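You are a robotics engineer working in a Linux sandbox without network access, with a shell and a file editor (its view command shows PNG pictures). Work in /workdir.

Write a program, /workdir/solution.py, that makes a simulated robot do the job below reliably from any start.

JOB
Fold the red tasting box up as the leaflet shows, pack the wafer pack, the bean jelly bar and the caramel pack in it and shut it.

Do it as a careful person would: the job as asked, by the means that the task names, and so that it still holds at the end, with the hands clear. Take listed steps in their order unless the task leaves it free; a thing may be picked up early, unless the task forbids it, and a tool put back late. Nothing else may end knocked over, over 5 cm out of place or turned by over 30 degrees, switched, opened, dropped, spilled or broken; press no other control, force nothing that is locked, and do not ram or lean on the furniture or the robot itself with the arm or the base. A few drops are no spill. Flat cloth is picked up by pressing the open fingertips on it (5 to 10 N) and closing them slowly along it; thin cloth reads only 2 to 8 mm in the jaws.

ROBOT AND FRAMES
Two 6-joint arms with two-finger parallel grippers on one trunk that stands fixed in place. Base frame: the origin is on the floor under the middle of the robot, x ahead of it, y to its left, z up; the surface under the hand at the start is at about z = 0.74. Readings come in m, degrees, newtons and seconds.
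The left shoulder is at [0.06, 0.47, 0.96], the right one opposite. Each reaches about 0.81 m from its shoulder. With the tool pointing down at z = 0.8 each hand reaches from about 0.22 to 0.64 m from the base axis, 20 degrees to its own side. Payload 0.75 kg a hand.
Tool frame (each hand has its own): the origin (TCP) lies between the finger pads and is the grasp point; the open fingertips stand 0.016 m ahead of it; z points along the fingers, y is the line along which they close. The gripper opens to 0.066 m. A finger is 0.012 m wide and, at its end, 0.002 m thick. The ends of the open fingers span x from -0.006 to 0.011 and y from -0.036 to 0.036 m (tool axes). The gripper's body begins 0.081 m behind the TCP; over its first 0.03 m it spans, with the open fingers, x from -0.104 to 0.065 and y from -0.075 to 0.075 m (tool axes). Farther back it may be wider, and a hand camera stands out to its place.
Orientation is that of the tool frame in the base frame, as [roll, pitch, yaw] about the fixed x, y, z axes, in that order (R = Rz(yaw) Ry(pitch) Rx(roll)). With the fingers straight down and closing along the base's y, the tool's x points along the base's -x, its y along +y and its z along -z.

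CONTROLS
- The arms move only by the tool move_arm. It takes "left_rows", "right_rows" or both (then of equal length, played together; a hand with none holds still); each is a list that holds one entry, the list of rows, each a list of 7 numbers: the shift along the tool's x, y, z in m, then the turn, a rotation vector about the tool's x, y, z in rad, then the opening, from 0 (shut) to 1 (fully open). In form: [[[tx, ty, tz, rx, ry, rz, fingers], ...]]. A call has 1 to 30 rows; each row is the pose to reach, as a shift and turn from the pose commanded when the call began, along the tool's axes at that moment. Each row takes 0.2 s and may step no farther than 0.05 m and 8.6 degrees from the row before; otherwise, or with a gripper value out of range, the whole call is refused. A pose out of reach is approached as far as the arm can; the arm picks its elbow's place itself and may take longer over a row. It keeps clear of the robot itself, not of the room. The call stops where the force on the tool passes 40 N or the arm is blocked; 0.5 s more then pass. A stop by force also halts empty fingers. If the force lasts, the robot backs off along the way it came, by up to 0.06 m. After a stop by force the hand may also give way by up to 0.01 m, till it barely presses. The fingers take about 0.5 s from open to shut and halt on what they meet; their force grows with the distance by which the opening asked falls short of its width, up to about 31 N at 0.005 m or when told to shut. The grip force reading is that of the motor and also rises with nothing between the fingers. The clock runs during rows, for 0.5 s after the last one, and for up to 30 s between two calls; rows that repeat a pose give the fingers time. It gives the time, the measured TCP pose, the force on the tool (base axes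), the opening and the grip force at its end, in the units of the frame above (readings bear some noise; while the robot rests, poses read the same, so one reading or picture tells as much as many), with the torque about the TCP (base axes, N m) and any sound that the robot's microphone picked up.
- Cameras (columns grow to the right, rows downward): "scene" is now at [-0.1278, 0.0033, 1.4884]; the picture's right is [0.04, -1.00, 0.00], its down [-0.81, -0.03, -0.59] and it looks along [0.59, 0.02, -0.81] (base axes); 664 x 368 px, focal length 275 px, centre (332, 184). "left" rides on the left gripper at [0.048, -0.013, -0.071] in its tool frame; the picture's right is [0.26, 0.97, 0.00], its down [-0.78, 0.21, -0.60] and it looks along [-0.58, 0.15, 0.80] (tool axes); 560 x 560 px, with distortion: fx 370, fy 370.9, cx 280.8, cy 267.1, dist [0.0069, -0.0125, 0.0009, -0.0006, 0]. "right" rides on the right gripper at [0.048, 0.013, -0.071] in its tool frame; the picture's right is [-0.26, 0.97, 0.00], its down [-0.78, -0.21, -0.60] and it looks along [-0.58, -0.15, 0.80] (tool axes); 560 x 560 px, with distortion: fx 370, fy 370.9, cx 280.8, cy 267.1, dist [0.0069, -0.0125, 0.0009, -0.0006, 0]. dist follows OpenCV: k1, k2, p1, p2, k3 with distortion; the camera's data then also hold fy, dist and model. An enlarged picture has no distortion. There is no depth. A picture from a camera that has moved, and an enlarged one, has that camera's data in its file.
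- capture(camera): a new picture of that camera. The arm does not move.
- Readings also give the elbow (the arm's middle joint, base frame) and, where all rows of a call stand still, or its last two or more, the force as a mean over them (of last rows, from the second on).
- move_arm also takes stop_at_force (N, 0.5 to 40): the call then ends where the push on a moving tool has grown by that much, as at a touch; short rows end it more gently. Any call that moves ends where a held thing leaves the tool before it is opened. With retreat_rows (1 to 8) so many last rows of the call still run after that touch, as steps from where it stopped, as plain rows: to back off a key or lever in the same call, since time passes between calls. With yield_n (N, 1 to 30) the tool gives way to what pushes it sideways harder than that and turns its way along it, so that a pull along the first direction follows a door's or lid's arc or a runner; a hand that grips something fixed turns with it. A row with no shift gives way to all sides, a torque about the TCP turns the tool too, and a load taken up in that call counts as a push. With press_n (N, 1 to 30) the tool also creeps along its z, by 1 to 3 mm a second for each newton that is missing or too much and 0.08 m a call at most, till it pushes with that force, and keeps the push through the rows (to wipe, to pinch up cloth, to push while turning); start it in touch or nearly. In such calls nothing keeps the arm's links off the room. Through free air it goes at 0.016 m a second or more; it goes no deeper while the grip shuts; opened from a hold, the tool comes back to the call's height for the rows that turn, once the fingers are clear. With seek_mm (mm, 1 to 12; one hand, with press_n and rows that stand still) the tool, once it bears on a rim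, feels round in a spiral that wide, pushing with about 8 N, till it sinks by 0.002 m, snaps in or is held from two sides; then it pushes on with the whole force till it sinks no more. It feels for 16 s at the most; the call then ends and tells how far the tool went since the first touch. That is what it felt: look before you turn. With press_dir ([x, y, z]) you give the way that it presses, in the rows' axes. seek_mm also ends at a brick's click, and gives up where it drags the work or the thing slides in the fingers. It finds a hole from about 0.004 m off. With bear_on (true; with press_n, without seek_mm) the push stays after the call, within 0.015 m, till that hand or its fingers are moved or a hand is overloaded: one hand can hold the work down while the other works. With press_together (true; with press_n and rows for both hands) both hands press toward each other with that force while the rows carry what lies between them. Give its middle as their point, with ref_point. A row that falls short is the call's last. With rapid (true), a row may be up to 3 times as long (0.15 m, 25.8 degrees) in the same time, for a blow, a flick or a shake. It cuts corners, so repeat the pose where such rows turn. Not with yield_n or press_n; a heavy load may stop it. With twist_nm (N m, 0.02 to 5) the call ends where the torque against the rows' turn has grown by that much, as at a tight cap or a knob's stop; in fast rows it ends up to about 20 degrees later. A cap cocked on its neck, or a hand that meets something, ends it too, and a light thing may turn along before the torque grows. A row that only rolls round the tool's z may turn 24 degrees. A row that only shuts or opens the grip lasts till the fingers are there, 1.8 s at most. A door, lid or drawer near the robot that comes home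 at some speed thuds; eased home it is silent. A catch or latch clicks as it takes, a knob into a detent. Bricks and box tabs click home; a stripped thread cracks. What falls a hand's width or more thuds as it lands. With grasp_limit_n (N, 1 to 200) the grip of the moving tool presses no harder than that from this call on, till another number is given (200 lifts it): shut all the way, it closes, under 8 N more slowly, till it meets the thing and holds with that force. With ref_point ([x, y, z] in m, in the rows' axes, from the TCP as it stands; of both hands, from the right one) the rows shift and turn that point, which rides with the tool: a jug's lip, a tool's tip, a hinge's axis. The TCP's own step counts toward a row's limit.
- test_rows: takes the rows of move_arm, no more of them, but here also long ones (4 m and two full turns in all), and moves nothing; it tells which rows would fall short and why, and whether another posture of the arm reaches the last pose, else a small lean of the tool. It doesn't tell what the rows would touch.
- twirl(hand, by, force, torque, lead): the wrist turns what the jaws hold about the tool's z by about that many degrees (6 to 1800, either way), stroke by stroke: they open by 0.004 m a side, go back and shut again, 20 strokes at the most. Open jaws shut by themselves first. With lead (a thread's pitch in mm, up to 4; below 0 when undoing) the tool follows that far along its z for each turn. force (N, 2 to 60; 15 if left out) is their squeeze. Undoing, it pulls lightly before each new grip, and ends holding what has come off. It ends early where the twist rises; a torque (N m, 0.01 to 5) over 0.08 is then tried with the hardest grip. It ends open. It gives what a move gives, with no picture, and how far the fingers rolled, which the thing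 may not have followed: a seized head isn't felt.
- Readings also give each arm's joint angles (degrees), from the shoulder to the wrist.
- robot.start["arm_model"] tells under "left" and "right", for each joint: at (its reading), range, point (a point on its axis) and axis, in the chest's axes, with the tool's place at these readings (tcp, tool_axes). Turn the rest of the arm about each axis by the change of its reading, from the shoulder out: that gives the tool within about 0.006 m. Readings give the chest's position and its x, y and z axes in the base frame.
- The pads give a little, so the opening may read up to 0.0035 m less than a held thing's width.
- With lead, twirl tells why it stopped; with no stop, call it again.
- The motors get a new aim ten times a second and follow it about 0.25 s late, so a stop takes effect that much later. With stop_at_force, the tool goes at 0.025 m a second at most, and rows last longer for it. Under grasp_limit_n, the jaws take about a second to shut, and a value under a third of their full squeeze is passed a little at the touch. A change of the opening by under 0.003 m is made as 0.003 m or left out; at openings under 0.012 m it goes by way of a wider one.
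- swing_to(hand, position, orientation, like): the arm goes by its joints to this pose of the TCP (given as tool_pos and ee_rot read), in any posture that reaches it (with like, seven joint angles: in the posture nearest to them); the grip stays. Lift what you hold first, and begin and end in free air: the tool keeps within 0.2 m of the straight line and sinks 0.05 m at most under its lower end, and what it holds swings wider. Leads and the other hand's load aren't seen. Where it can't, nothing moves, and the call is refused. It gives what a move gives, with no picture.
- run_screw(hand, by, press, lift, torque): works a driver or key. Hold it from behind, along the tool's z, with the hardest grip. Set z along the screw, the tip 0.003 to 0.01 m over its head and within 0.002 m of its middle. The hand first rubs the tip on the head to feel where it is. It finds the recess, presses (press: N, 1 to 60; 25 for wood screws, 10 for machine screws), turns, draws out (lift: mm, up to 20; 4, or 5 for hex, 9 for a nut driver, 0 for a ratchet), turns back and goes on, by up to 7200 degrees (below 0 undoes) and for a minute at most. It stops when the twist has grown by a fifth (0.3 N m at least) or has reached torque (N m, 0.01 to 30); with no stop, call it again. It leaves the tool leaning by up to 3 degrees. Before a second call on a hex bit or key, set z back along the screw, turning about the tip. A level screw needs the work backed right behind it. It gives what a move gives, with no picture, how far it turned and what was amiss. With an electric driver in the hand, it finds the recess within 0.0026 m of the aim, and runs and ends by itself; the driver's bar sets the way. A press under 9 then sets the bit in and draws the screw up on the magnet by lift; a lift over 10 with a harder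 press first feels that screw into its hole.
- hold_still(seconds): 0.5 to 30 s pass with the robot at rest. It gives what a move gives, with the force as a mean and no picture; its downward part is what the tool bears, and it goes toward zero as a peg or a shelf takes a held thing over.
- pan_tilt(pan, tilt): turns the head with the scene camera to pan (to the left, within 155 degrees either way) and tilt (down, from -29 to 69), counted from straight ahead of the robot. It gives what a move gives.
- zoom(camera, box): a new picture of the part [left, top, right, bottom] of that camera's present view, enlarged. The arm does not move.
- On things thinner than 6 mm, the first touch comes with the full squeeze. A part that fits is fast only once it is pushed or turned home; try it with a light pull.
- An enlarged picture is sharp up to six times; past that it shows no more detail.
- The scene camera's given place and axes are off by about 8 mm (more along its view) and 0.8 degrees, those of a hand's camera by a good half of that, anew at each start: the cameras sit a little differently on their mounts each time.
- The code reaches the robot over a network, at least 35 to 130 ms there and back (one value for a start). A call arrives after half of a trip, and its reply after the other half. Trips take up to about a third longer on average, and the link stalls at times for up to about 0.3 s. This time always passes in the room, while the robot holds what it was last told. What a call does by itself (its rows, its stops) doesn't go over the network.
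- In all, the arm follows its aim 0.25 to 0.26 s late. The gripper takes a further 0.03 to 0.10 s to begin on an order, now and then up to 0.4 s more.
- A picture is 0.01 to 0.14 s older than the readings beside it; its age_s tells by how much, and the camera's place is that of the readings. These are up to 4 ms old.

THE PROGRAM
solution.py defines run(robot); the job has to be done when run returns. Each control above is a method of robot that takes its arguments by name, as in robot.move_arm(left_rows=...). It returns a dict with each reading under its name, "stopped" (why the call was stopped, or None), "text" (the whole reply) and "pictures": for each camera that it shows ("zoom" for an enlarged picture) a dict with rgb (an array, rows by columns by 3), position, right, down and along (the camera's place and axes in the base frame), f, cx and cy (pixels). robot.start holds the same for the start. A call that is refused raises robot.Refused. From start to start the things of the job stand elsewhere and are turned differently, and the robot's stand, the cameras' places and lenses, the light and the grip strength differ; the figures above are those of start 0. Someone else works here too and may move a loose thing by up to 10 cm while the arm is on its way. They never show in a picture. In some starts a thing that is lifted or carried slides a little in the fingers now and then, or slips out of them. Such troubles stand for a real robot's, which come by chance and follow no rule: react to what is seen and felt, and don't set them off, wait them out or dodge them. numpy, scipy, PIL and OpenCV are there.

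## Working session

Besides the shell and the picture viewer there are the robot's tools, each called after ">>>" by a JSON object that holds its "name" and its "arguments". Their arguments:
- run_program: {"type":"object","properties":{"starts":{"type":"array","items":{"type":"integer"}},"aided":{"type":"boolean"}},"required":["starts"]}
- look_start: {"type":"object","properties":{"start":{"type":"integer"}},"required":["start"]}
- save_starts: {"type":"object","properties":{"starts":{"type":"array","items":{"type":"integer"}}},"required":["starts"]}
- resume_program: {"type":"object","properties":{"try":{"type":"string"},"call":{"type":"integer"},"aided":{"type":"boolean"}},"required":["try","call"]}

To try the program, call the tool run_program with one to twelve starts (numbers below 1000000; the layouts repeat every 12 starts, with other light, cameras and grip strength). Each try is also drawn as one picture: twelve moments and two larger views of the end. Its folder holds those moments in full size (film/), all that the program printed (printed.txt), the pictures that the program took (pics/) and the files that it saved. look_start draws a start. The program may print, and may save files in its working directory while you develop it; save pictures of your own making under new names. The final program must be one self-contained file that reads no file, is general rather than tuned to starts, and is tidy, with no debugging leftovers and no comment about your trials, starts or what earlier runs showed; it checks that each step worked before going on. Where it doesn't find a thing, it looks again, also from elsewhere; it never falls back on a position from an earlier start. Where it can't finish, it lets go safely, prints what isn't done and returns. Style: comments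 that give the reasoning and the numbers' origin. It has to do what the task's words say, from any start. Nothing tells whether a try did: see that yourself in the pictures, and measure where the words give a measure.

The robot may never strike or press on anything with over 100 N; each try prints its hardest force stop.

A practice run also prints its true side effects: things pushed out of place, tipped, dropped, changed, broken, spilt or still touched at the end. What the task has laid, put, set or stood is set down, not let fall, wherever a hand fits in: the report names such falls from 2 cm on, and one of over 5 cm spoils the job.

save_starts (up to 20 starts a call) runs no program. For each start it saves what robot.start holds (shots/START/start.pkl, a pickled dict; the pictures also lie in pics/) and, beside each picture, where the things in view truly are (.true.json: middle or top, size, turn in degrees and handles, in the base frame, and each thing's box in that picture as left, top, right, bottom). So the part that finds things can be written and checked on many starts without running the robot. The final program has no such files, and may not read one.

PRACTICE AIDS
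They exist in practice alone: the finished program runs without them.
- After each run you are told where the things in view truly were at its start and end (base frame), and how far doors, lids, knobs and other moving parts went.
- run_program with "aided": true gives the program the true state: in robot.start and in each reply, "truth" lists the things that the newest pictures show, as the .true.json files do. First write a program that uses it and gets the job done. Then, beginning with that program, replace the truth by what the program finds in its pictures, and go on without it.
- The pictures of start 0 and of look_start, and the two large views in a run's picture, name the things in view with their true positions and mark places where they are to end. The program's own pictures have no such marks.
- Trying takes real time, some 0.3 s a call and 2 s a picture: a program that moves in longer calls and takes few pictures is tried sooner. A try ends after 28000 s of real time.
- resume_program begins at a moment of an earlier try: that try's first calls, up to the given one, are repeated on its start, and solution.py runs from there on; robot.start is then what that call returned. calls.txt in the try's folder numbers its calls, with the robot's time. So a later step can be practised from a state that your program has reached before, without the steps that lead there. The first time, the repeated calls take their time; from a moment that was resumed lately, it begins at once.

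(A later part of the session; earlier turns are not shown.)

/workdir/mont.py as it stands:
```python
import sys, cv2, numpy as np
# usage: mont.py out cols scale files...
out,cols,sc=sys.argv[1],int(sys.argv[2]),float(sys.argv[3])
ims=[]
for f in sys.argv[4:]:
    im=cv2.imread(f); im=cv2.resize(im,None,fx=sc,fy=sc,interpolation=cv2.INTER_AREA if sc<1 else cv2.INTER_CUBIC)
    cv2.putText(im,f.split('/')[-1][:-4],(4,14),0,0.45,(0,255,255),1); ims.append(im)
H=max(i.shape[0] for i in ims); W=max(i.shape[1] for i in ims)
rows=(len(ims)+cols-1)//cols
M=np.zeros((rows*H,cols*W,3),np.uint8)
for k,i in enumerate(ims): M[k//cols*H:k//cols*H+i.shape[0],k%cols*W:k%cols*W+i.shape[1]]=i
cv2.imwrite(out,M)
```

>>> {"name": "resume_program", "arguments": {"try": "047_start5", "call": 380, "aided": true}}

```text
start 5: the program ran to its end; ended at 866 s after 60 calls; force stops 0; side effects: none; picture: runs/051_start5/film.png
truly, at the start (base frame, m): red tasting box middle [0.399, 0.015, 0.741], turned -6.0 degrees; wafer pack middle [0.604, -0.246, 0.75], turned 32.0 degrees; red tasting box inside top [0.399, 0.017, 0.743], turned -6.0 degrees; bean jelly bar middle [0.367, -0.227, 0.75], turned -24.0 degrees; caramel pack middle [0.348, 0.454, 0.749], turned -6.0 degrees; red tasting box inner wall middle [0.383, -0.146, 0.741], turned to 0.0 degrees (shut 90.0, open 0.0); red tasting box wall top middle [0.385, -0.118, 0.741], turned to -0.0 degrees (shut 90.0, open 0.0); red tasting box front wall middle [0.388, -0.091, 0.741], turned to -0.0 degrees (shut 90.0, open 0.0); red tasting box left front ear middle [0.273, -0.08, 0.741], turned to -0.0 degrees (shut 90.0, open 0.0); red tasting box right front ear middle [0.504, -0.104, 0.741], turned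 to -0.0 degrees (shut 90.0, open 0.0); red tasting box left back ear middle [0.295, 0.132, 0.741], turned to 0.0 degrees (shut 90.0, open 0.0); red tasting box back wall middle [0.41, 0.121, 0.741], turned to -0.0 degrees (shut 90.0, open 0.0); red tasting box left lid wing middle [0.316, 0.235, 0.741], turned to 0.0 degrees (shut 90.0, open 0.0); red tasting box lid middle [0.421, 0.221, 0.741], turned to 0.0 degrees (shut 90.0, open 0.0); red tasting box left side middle [0.284, 0.027, 0.741], turned to 0.0 degrees (shut 90.0, open 0.0); red tasting box right side middle [0.515, 0.003, 0.741], turned to 0.0 degrees (shut 90.0, open 0.0)
truly, at the end (base frame, m): wafer pack middle [0.604, -0.246, 0.75], turned 32.0 degrees; bean jelly bar middle [0.367, -0.227, 0.75], turned -24.0 degrees; caramel pack middle [0.348, 0.454, 0.749], turned -6.0 degrees; short divider middle [0.307, -0.47, 0.762], turned -90.0 degrees; short divider middle [0.343, -0.47, 0.762], turned -90.0 degrees; short divider middle [0.379, -0.47, 0.762], turned -90.0 degrees; short divider stand middle [0.343, -0.47, 0.748], turned -90.0 degrees; clear cover middle [0.52, -0.47, 0.775], turned -90.0 degrees; long divider middle [0.317, -0.76, 0.762], turned -90.0 degrees; long divider middle [0.353, -0.76, 0.762], turned -90.0 degrees; long divider stand middle [0.335, -0.76, 0.748], turned -90.0 degrees; red tasting box wall top middle [0.368, -0.069, 0.791], turned to 81.5 degrees (shut 90.0, open 0.0); wooden gift tray middle [0.5, -0.76, 0.757], turned -90.0 degrees; red tasting box front wall middle [0.368, -0.072, 0.766], turned to 89.5 degrees (shut 90.0, open 0.0); red tasting box back wall middle [0.367, 0.092, 0.766], turned to 87.5 degrees (shut 90.0, open 0.0); red tasting box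 inner wall middle [0.368, -0.065, 0.767], turned to 97.6 degrees (shut 90.0, open 0.0)
truly, parts that move: red tasting box inner wall turns from 90 (shut) to 0 (open) degrees: 0 at the start, 0 to 97.7 on the way, 97.6 at the end; red tasting box wall top turns from 90 (shut) to 0 (open) degrees: -0 at the start, -0 to 81.5 on the way, 81.5 at the end; red tasting box front wall turns from 90 (shut) to 0 (open) degrees: -0 at the start, -0 to 89.6 on the way, 89.5 at the end; red tasting box left front ear turns from 90 (shut) to 0 (open) degrees: -0 at the start, -0 to -0 on the way, -0 at the end; red tasting box right front ear turns from 90 (shut) to 0 (open) degrees: -0 at the start, -0 to -0 on the way, -0 at the end; red tasting box left back ear turns from 90 (shut) to 0 (open) degrees: 0 at the start, 0 to 90.4 on the way, 89.4 at the end; red tasting box back wall turns from 90 (shut) to 0 (open) degrees: -0 at the start, -0 to 90.5 on the way, 87.5 at the end; red tasting box left lid wing turns from 90 (shut) to 0 (open) degrees: 0 at the start, 0 to 157 on the way, 88.7 at the end
 w 0.0 25.3 368,8,0.7 far_b=87 near_b=87 back=42 near_w=89 flap=69
34 half l e 2.0 -2.6 5.5 r 0 1 0 F 0 2 4 w 49.8 0.0 368,8,0.7 far_b=90 near_b=90 back=90 lid=59 near_w=89 flap=69
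35 vblock r e 0.1 3.6 5.4 r 0 0 0 F 0 1 4 w 30.5 0.3 368,9,0.7 far_b=90 near_b=90 back=90 lid=62 near_w=89 flap=73
37 rear l e -1.3 1.7 -1.1 r 0 -1 1 F 2 -3 18 w 49.7 0.1 368,9,0.8 far_b=90 near_b=90 back=89 lid=65 near_w=89 flap=73
38 (66, 81.4) r e -2.0 7.1 5.3 r -1 0 0 F 8 7 -2 w 30.6 0.0 368,9,0.7 far_b=90 near_b=90 back=89 lid=66 near_w=89 flap=87
39 (68, 95) r e -3.2 9.1 6.0 r -1 0 0 F 1 0 4 w 27.8 0.5 368,9,0.7 far_b=89 near_b=89 back=88 lid=67 near_w=89 flap=105
40 (70, 110) r e -6.8 11.3 6.6 r -1 1 0 F -3 -4 4 w 22.7 2.9 367,9,0.4 far_b=89 near_b=89 back=87 lid=69 near_w=89 flap=124
41 (74, 110) r e -6.9 12.2 7.8 r -2 1 0 F 1 0 4 w 22.6 2.3 367,9,0.4 far_b=89 near_b=89 back=87 lid=74 near_w=89 flap=126
42 (77, 108) r e -6.5 11.7 5.9 r -1 1 0 F -1 -1 4 w 23.6 2.5 367,9,0.4 far_b=89 near_b=89 back=86 lid=78 near_w=89 flap=123
43 (79, 104) r e -6.4 11.1 5.8 r -1 1 -1 F -2 -3 5 w 23.6 1.8 367,9,0.4 far_b=89 near_b=89 back=86 lid=80 near_w=89 flap=120
44 80 r e 1.1 -1.6 -0.2 r 0 0 0 F -8 -10 1 w 11.9 3.6 367,9,0.4 far_b=89 near_b=89 back=87 lid=84 near_w=89 flap=95
STOPPED 45 stopped in row 2 (right hand): the held thing left the tool; the commanded pose is now the measured one
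45 85 r e 0.0 0.0 0.0 r 0 0 0 F 0 -1 0 w 0.0 26.0 367,10,0.4 far_b=90 near_b=90 back=87 lid=92 near_w=89 flap=88
46 90 r e 0.8 1.2 4.3 r 0 0 -1 F -1 0 4 w 0.0 26.1 367,10,0.4 far_b=90 near_b=90 back=87 lid=92 near_w=89 flap=88
47 91 r e 0.1 0.3 1.7 r 0 0 -2 F 1 2 4 w 0.0 25.6 367,10,0.5 far_b=90 near_b=90 back=88 lid=93 near_w=89 flap=87
48 dwell l e -2.0 4.4 -1.6 r 0 -1 1 F 1 -1 1 w 49.8 0.1 367,10,0.4 far_b=90 near_b=90 back=88 lid=94 near_w=89 flap=86
51 0 r e 5.0 7.4 13.5 r -2 -1 -1 F 0 0 -5 w 0.0 26.2 367,10,0.4 far_b=89 near_b=90 back=88 lid=94 near_w=89 flap=86
52 10 r e 4.5 7.7 13.6 r -2 -1 -1 F 0 0 -6 w 0.0 25.8 367,10,0.4 far_b=89 near_b=90 back=88 lid=94 near_w=89 flap=86
53 60 r e 3.1 6.5 13.8 r -2 -1 -1 F -1 0 -5 w 0.0 25.6 367,10,0.4 far_b=89 near_b=90 back=88 lid=94 near_w=89 flap=86
55 wait r e 6.8 7.3 20.2 r -2 -2 -1 F 1 0 -2 w 0.0 26.3 367,10,0.4 far_b=89 near_b=90 back=88 lid=94 near_w=89 flap=86
57 wait r e 7.2 7.3 22.7 r -2 -2 -1 F 1 0 -1 w 0.0 25.8 367,10,0.4 far_b=89 near_b=90 back=88 lid=94 near_w=89 flap=86
60 SEE 368,10,0.4 far_b=89 near_b=90 back=88 lid=94 near_w=89 flap=86
```

```bash
cd /workdir
ls runs/0{33,35,36,46,47,50,51}_start5/pics/*zoom.png; python3 mont.py pics/m.png 2 1.0 $(ls runs/033_start5/pics/*zoom.png | tail -1) $(ls runs/036_start5/pics/*zoom.png | tail -1) $(ls runs/046_start5/pics/*zoom.png | tail -2) $(ls runs/051_start5/pics/*zoom.png | tail -2)
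```

```text
runs/033_start5/pics/062_zoom.png
runs/033_start5/pics/068_zoom.png
runs/033_start5/pics/091_zoom.png
runs/035_start5/pics/122_zoom.png
runs/035_start5/pics/128_zoom.png
runs/035_start5/pics/139_zoom.png
runs/035_start5/pics/159_zoom.png
runs/035_start5/pics/179_zoom.png
runs/035_start5/pics/198_zoom.png
runs/036_start5/pics/221_zoom.png
runs/036_start5/pics/241_zoom.png
runs/036_start5/pics/262_zoom.png
runs/046_start5/pics/353_zoom.png
runs/046_start5/pics/359_zoom.png
runs/046_start5/pics/365_zoom.png
runs/046_start5/pics/406_zoom.png
runs/047_start5/pics/407_zoom.png
runs/047_start5/pics/413_zoom.png
runs/047_start5/pics/457_zoom.png
runs/047_start5/pics/474_zoom.png
runs/050_start5/pics/477_zoom.png
runs/050_start5/pics/483_zoom.png
runs/050_start5/pics/512_zoom.png
runs/051_start5/pics/448_zoom.png
runs/051_start5/pics/465_zoom.png
runs/051_start5/pics/503_zoom.png
```

View /workdir/pics/m.png

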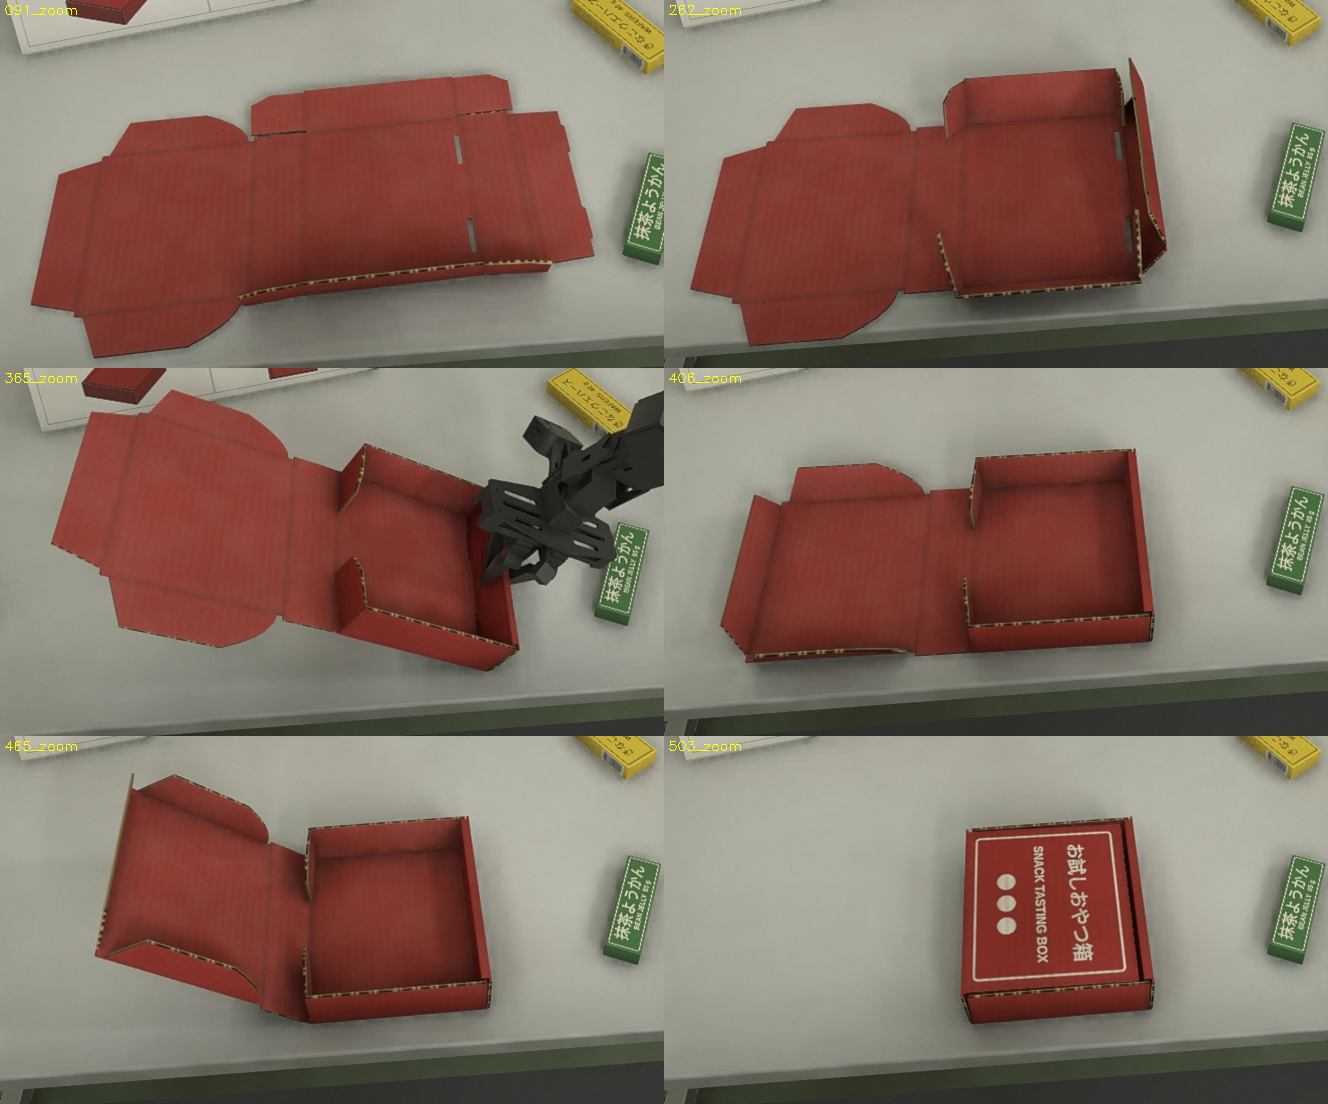

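```bash
cd /workdir && for r in 032 033 036 043; do echo == $r; grep -v PLAN runs/${r}_start5/printed.txt | cut -c1-110 | head -24; done
```

```text
== 032
6 SEE 408,19,-1.5 
phi4 N6 r45.6 ov-2.8 f 0.1 th 0.1 408,20,-1.3
6 r39.6 ov-7.6 f 0.1 th 0.1 408,20,-1.4
down r56.3 ov-9.0 f 0.1 th 0.1 408,20,-1.4
phi-3 N11 r48.2 ov1.7 f 8.0 th -0.0 406,20,-0.8
6 r48.3 ov1.5 f 5.0 th 2.9 405,20,-0.4
12 r48.6 ov1.6 f 5.8 th 8.9 405,20,-0.4
18 r48.7 ov1.5 f 5.8 th 14.9 405,20,-0.4
24 r48.8 ov1.7 f 6.0 th 20.9 405,20,-0.4
30 r32.8 ov-17.3 f 0.0 th 3.8 405,20,-0.4
down r62.5 ov-7.5 f 0.1 th 3.9 405,20,-0.4
phi4 N11 r33.7 ov-0.9 f 0.0 th 0.6 405,20,-0.4
6 r25.0 ov-1.4 f 0.0 th 3.4 405,20,-0.4
12 r19.7 ov-5.8 f 0.1 th 3.4 405,20,-0.4
18 r19.1 ov-10.4 f 0.0 th 3.4 405,20,-0.4
down r59.9 ov-8.9 f 0.1 th 3.4 405,20,-0.4
== 033
6 SEE 408,19,-1.5 
12 lift r-0.9 ov-2.6 f 6.8 e -4 4 -2 406,20,-0.3 far=16 near=72 near_b=-4 near_f=-4
13 down r10.1 ov-2.0 f 0.0 e 0 0 0 406,20,-0.3 near=72 near_b=-4 near_f=-4
14 touch r-0.6 ov-1.8 f 4.2 e -4 -2 3 406,21,-0.3 near=72 near_b=-4 near_f=-4
15 [50] r0.9 ov-1.7 f 4.7 e 4 7 -5 401,24,2.4 far=19 near=72 near_b=-4 near_f=-4
16 [100] r-53.4 ov-27.2 f 0.0 e -15 -8 -9 401,25,2.7 far=13 near=72 near_b=-4 near_f=-4
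17 [146] r-72.3 ov-15.8 f 0.1 e -7 1 -10 401,25,2.7 far=13 near=72 near_b=-4 near_f=-4
18 off r-2.1 ov-49.4 f 0.1 e 1 -2 -3 401,25,2.7 far=13 near=72 near_b=-4 near_f=-4
24 SEE 401,25,2.6 far=13 near=72 near_b=-4 near_f=-4
== 036
9 SEE 371,4,1.2 far=67 near=72 far_b=74 near_b=74 far_f=74 near_f=74
15 lift r0.1 ov2.8 f 7.0 e 1 3 -7 372,9,1.0 far=67 near=72 far_b=74 near_b=74 far_f=74 near_f=74 rim=18 inner=
16 down r10.7 ov12.6 f 0.1 e 1 -1 0 372,9,1.0 far=67 near=72 far_b=74 near_b=74 far_f=74 near_f=74 rim=5 inner
17 touch r-2.1 ov8.0 f 5.6 e 0 6 2 372,9,1.0 far=67 near=72 far_b=74 near_b=74 far_f=74 near_f=74 rim=3 inner=
18 [30, 20, 18] r-5.3 ov3.6 f 1.6 e 0 2 -1 372,9,0.9 far=67 near=72 far_b=74 near_b=74 far_f=74 near_f=74 fron
19 [60, 25, 22] r-11.1 ov2.5 f 0.7 e -2 5 2 372,9,0.9 far=66 near=70 far_b=74 near_b=74 far_f=76 near_f=77 fro
20 [88, 32, 28] r-19.8 ov2.8 f 0.2 e -1 1 0 372,9,0.9 far=65 near=69 far_b=74 near_b=74 far_f=109 near_f=108 f
21 off r8.8 ov28.1 f 0.1 e 0 0 -1 372,9,0.9 far=65 near=69 far_b=74 near_b=74 far_f=75 near_f=74 front=46 rim=
27 SEE 373,7,1.0 far=65 near=69 far_b=74 near_b=74 far_f=75 near_f=74 front=46 rim=12 inner=8
33 [88, 32, 28] r e -1.3 0.1 1.3 r 0 0 0 F -7 -9 5 w 51.7 0.0 372,8,0.9 far=64 near=68 far_b=74 near_b=74 far_
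34 [92, 46, 46] r e -0.3 2.9 10.2 r 0 0 -1 F -10 -11 16 w 58.1 0.5 372,8,0.9 far=68 near=69 far_b=74 near_b=74
35 [91, 62, 62] r e 0.1 9.8 27.0 r -2 -1 -2 F -17 -18 27 w 50.6 0.3 372,8,1.1 far=70 near=70 far_b=74 near_b=7
36 [90, 76, 76] r e 1.2 19.3 36.5 r -4 -2 -1 F -15 -14 28 w 33.5 6.7 373,8,1.1 far=72 near=72 far_b=74 near_b=
37 [90, 90, 90] r e 2.7 22.6 35.9 r -4 -2 -1 F -8 -6 24 w 11.6 7.1 373,9,1.3 far=63 near=63 far_b=74 near_b=74
38 shut r e 3.0 22.6 34.9 r -4 -3 -1 F -7 -4 22 w 0.0 25.7 373,9,1.3 far=57 near=58 far_b=74 near_b=74 far_f=1
39 down r e 2.9 25.1 32.9 r -5 -3 -1 F 8 14 25 w 0.0 25.5 373,9,1.3 far=54 near=54 far_b=74 near_b=74 far_f=15
40 open r e 2.3 27.1 39.0 r -5 -3 -1 F -2 2 15 w 24.9 0.1 373,9,1.3 far=52 near=53 far_b=74 near_b=74 far_f=14
41 up r e 1.3 1.7 4.7 r 0 0 0 F 0 1 -3 w 39.3 0.0 373,9,1.3 far=51 near=54 far_b=74 near_b=74 far_f=113 near_f
47 SEE 370,18,0.3 far=51 near=54 far_b=74 near_b=74 far_f=113 near_f=113 front=91 rim=42 inner=16
== 043
6 SEE 365,8,-0.7 far=89 near=89 far_b=85 near_b=83 far_f=90 near_f=90 front=90 rim=81 inner=98
12 shift r e -0.1 0.3 -0.1 r 0 0 0 F 5 11 -5 w 2.0 20.0 390,-71,-0.2 far=89 near=89 far_b=85 near_b=83 far_f=9
16 SEE 389,-72,-0.2 far=89 near=89 far_b=85 near_b=83 far_f=90 near_f=90 front=90 rim=81 inner=98
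22 lift r-1.4 ov-0.2 f 3.8 e 19 2 -2 382,-79,-6.3 far=89 near=89 far_b=85 near_b=83 far_f=90 near_f=90 front=9
23 down r24.9 ov-1.0 f 0.0 e 1 0 1 382,-80,-6.4 far=89 near=89 far_b=85 near_b=83 far_f=90 near_f=90 front=90 
24 touch r-1.4 ov-1.3 f 0.1 e 20 4 5 382,-80,-6.4 far=89 near=89 far_b=85 near_b=83 far_f=90 near_f=90 front=9
25 [50] r-6.3 ov-19.6 f 0.0 e 10 1 3 382,-80,-6.4 far=89 near=89 far_b=85 near_b=83 far_f=90 near_f=90 front=9
26 [100] r-34.6 ov-28.3 f 0.1 e 9 2 1 382,-80,-6.4 far=89 near=89 far_b=85 near_b=83 far_f=90 near_f=90 front=
27 [156] r-47.4 ov-10.4 f 0.0 e 0 1 -1 382,-80,-6.4 far=89 near=89 far_b=85 near_b=83 far_f=90 near_f=90 front
28 dwell l e 1.7 0.4 -0.7 r 0 0 0 F -3 4 3 w 14.4 0.0 382,-80,-6.4 far=89 near=89 far_b=85 near_b=83 far_f=90 
29 off r-10.3 ov-57.0 f 0.1 e 1 -1 1 382,-80,-6.4 far=89 near=89 far_b=85 near_b=83 far_f=90 near_f=90 front=9
35 SEE 382,-79,-6.3 far=89 near=89 far_b=85 near_b=83 far_f=90 near_f=90 front=90 rim=81 inner=98
41 lift r-24.7 ov-13.2 f 0.0 e 38 9 3 377,-83,-10.9 far=89 near=89 far_b=85 near_b=83 far_f=90 near_f=90 front
42 down r21.1 ov-0.5 f 0.0 e -1 -3 1 378,-84,-10.5 far=89 near=89 far_b=85 near_b=83 far_f=90 near_f=90 front=
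44 lift r-1.4 ov-0.1 f 4.2 e 18 3 -1 376,-84,-11.7 far=89 near=89 far_b=85 near_b=83 far_f=90 near_f=90 front=
45 down r23.1 ov-1.9 f 0.1 e 0 -3 1 376,-84,-11.7 far=89 near=89 far_b=85 near_b=83 far_f=90 near_f=90 front=9
46 touch r-2.6 ov-1.8 f 0.1 e 19 -1 5 376,-84,-11.7 far=89 near=89 far_b=85 near_b=83 far_f=90 near_f=90 front
47 [50] r-7.6 ov-20.6 f 0.0 e 9 -2 4 376,-84,-11.7 far=89 near=89 far_b=85 near_b=83 far_f=90 near_f=90 front=
48 [100] r-36.1 ov-30.0 f 0.1 e 9 1 3 376,-84,-11.7 far=89 near=89 far_b=85 near_b=83 far_f=90 near_f=90 front
49 [156] r-49.8 ov-10.9 f 0.1 e 0 -1 -1 376,-84,-11.7 far=89 near=89 far_b=85 near_b=83 far_f=90 near_f=90 fro
50 dwell l e 2.1 -1.2 -1.1 r 0 0 0 F -4 2 2 w 14.1 0.1 376,-84,-11.7 far=89 near=89 far_b=85 near_b=83 far_f=9
51 off r-11.9 ov-60.0 f 0.0 e 1 -2 4 376,-84,-11.7 far=89 near=89 far_b=85 near_b=83 far_f=90 near_f=90 front=
57 SEE 375,-82,-11.7 far=89 near=89 far_b=85 near_b=83 far_f=90 near_f=90 front=90 rim=81 inner=98
63 lift r-6.9 ov-11.1 f 0.0 e -9 2 -1 373,-84,-10.7 far=89 near=89 far_b=85 near_b=83 far_f=90 near_f=90 front
```

```bash
cd /workdir; ls; ls dev; wc -l dev/*.py
```

```text
__pycache__
cal1.py
cal2.pkl
cal2.py
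cal3.py
cal4.py
dev
dry.py
dump.py
dv.py
geo.py
hv.py
lag.py
lag2.py
lag3.py
lag4.py
mk
mont.py
ov.py
pics
rect.npy
rect.py
runs
shots
solution.py
start0
top.py
base.py
box.py
box_old.py
c0.py
c11.py
c5.py
e1.py
e10.py
e11.py
e12.py
e2.py
e3.py
e4.py
e5.py
e6.py
e7.py
e8.py
e9.py
hull.py
kin.py
lid.py
model.py
motion.py
rig.py
x0.py
x5.py
   13 dev/base.py
  278 dev/box.py
  166 dev/box_old.py
    2 dev/c0.py
    1 dev/c11.py
    2 dev/c5.py
   27 dev/e1.py
   32 dev/e10.py
   30 dev/e11.py
   23 dev/e12.py
   23 dev/e2.py
   31 dev/e3.py
   19 dev/e4.py
   18 dev/e5.py
   33 dev/e6.py
   24 dev/e7.py
    8 dev/e8.py
   14 dev/e9.py
   35 dev/hull.py
   32 dev/kin.py
   99 dev/lid.py
   46 dev/model.py
   64 dev/motion.py
  127 dev/rig.py
   11 dev/x0.py
   11 dev/x5.py
 1169 total
```

```bash
cd /workdir; cat mk; cat dev/base.py dev/kin.py dev/model.py
```

```text
#!/bin/bash
cd /workdir/dev; cat base.py kin.py model.py hull.py rig.py "$@" > ../solution.py; python3 -m py_compile ../solution.py
import numpy as np, json, pickle
import cv2
from scipy.spatial.transform import Rotation as Rot
np.set_printoptions(precision=4, suppress=True, linewidth=200)
HANDS=('left','right'); DRY=False
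def unit(v):
    v=np.asarray(v,float); return v/np.linalg.norm(v)
def frame(z,y):
    z=unit(z); y=np.asarray(y,float); y=unit(y-z*(y@z))
    return np.column_stack([np.cross(y,z),y,z])
def rotv(v): return cv2.Rodrigues(np.asarray(v,float))[0]
def logr(R): return Rot.from_matrix(R).as_rotvec()
DOWN=frame([0,0,-1],[0,1,0])
# ---- arm kinematics (canonical joints: left arm's 1st, 4th, 6th negated) ----
SH={'left':np.array([0.06,0.47,0.96]),'right':np.array([0.06,-0.47,0.96])}
SIGN={'left':np.array([-1,1,1,-1,1,-1.]),'right':np.ones(6)}
QLO=np.radians([-175,-104,2,-175,-105,-175]); QHI=np.radians([175,70,178,175,126,175])
L_UP,OFF_UP,L_FORE,L_TOOL=0.30594,np.radians(11.31),0.300,0.1997
R_TOOL=np.array([[0,0,1.],[0,1,0],[-1,0,0]])
def rx(a): c,s=np.cos(a),np.sin(a); return np.array([[1,0,0],[0,c,-s],[0,s,c]])
def ry(a): c,s=np.cos(a),np.sin(a); return np.array([[c,0,s],[0,1,0],[-s,0,c]])
def rz(a): c,s=np.cos(a),np.sin(a); return np.array([[c,-s,0],[s,c,0],[0,0,1]])
def chain(h,q):
    A=rz(q[0]); el=SH[h]+A@ry(q[1]+OFF_UP)@np.array([0,0,L_UP])
    B=A@ry(q[1]+q[2]-np.pi/2); wr=el+L_FORE*B[:,0]
    C=B@rx(q[3]); D=C@ry(q[4]); E=D@rx(q[5])
    return wr+L_TOOL*E[:,0],E@R_TOOL,np.array([SH[h],SH[h],el,wr,wr,wr]),np.array([[0,0,1.],A[:,1],A[:,1],B[:,0],C[:,1],D[:,0]])
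def fk(h,q): return chain(h,q)[:2]
def ik(h,p,R,near=None):
    w=p-L_TOOL*R[:,2]-SH[h]; q1=np.arctan2(w[1],w[0]); r=np.hypot(w[0],w[1]); d=np.linalg.norm(w)
    c=(L_UP**2+d*d-L_FORE**2)/(2*L_UP*d)
    if abs(c)>1: return None
    up=np.arctan2(r,w[2])-np.arccos(c)
    pitch=np.arctan2(L_UP*np.cos(up)-w[2],r-L_UP*np.sin(up))
    q2=up-OFF_UP; q3=pitch-q2+np.pi/2
    M=(rz(q1)@ry(pitch)).T@R@R_TOOL.T
    q5=np.arccos(np.clip(M[0,0],-1,1)); q4=np.arctan2(M[1,0],-M[2,0]); q6=np.arctan2(M[0,1],M[0,2])
    q=np.array([q1,q2,q3,q4,q5,q6])
    if near is not None:
        alt=np.array([q1,q2,q3,q4-np.pi*np.sign(q4),-q5,q6-np.pi*np.sign(q6)])
        if np.abs(alt-near).sum()<np.abs(q-near).sum(): q=alt
    return q
def joints(r,h):
    return np.radians(np.delete(np.array(r[h+'_joint angles'],float),2))*SIGN[h]
def like(h,q): return [float(x) for x in np.insert(np.degrees(q*SIGN[h]),2,0)]
# ---- box model (mm in the flat blank's frame) ----
T2=0.0015
def _mirror(half): return half+[(-u,v) for u,v in half[::-1]]
def _flip(poly): return [(-u,v) for u,v in poly[::-1]]
_SIDE=[(91.5,-78.2),(140.8,-78.2),(140.8,78.2),(91.5,78.2)]
_BEAR=[(95,78.2),(138.8,78.2),(138.8,113.3),(129,133.3),(95,133.3)]
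_FEAR=[(95,-78.2),(95,-137.8),(129,-137.8),(138.8,-118.5),(138.8,-78.2)]
_WING=[(87.1,136.7),(94.6,138),(103.5,143.3),(111.6,152.7),(120.5,166.7),(128,181),(128,260.3),(87.1,276.3)]
# name: parent, hinge point, hinge axis, outline (counter-clockwise from above)
PANELS={
 'floor':(None,None,None,_mirror([(91.5,-81.5),(91.5,81.5)])),
 'far':('floor',(91.5,0),(0,-1,0),_SIDE),
 'near':('floor',(-91.5,0),(0,1,0),_flip(_SIDE)),
 'far_b':('far',(0,78.2),(1,0,0),_BEAR),
 'near_b':('near',(0,78.2),(1,0,0),_flip(_BEAR)),
 'far_f':('far',(0,-78.2),(-1,0,0),_FEAR),
 'near_f':('near',(0,-78.2),(-1,0,0),_flip(_FEAR)),
 'front':('floor',(0,-81.5),(-1,0,0),_mirror([(93,-130.6),(93,-81.5)])),
 'rim':('front',(0,-130.6),(-1,0,0),_mirror([(89.3,-137.5),(89.3,-130.6)])),
 'inner':('rim',(0,-137.5),(-1,0,0),_mirror([(32.5,-183.8),(34.5,-186.6),(66.5,-186.6),(68.5,-183.8),(86.5,-183.8),(89,-137.5)])),
 'back':('floor',(0,81.5),(1,0,0),_mirror([(92,81.5),(92,130.6)])),
 'lid':('back',(0,130.6),(1,0,0),_mirror([(87.4,130.6),(87.4,283.6)])),
 'far_w':('lid',(87.1,0),(0,-1,0),_WING),
 'near_w':('lid',(-87.1,0),(0,1,0),_flip(_WING)),
 'flap':('lid',(0,283.6),(1,0,0),_mirror([(82.3,283.6),(70.6,324)])),
}
HINGES=[n for n in PANELS if n!='floor']
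def panel_frames(R0,p0,ang):
    out={'floor':(R0,p0)}
    for n in HINGES:
        par,pt,ax,_=PANELS[n]; R,p=out[par]
        H=rotv(np.array(ax,float)*np.radians(ang.get(n,0.0))); c=np.array([pt[0],pt[1],0])/1000
        out[n]=(R@H,p+R@(c-H@c))
    return out
class Cam:
    def __init__(s,pic):
        s.p=np.array(pic['position'],float); M=np.array([pic['right'],pic['down'],pic['along']],float).T
        u,_,vt=np.linalg.svd(M); s.R=u@vt
        s.fx=pic['f']; s.fy=pic.get('fy',pic['f']); s.cx=pic['cx']; s.cy=pic['cy']; s.dist=pic.get('dist'); s.rgb=pic.get('rgb')
    def project(s,P,R=None,p=None):
        Q=(np.asarray(P)-(s.p if p is None else p))@(s.R if R is None else R)
        z=np.maximum(Q[...,2],1e-3); x=Q[...,0]/z; y=Q[...,1]/z
        if s.dist is not None:
            k1,k2,p1,p2,k3=s.dist; r2=np.minimum(x*x+y*y,2.0); k=1+r2*(k1+r2*(k2+r2*k3))
            x,y=x*k+2*p1*x*y+p2*(r2+2*x*x),y*k+p1*(r2+2*y*y)+2*p2*x*y
        return np.stack([s.cx+s.fx*x-0.5,s.cy+s.fy*y-0.5],-1)
```

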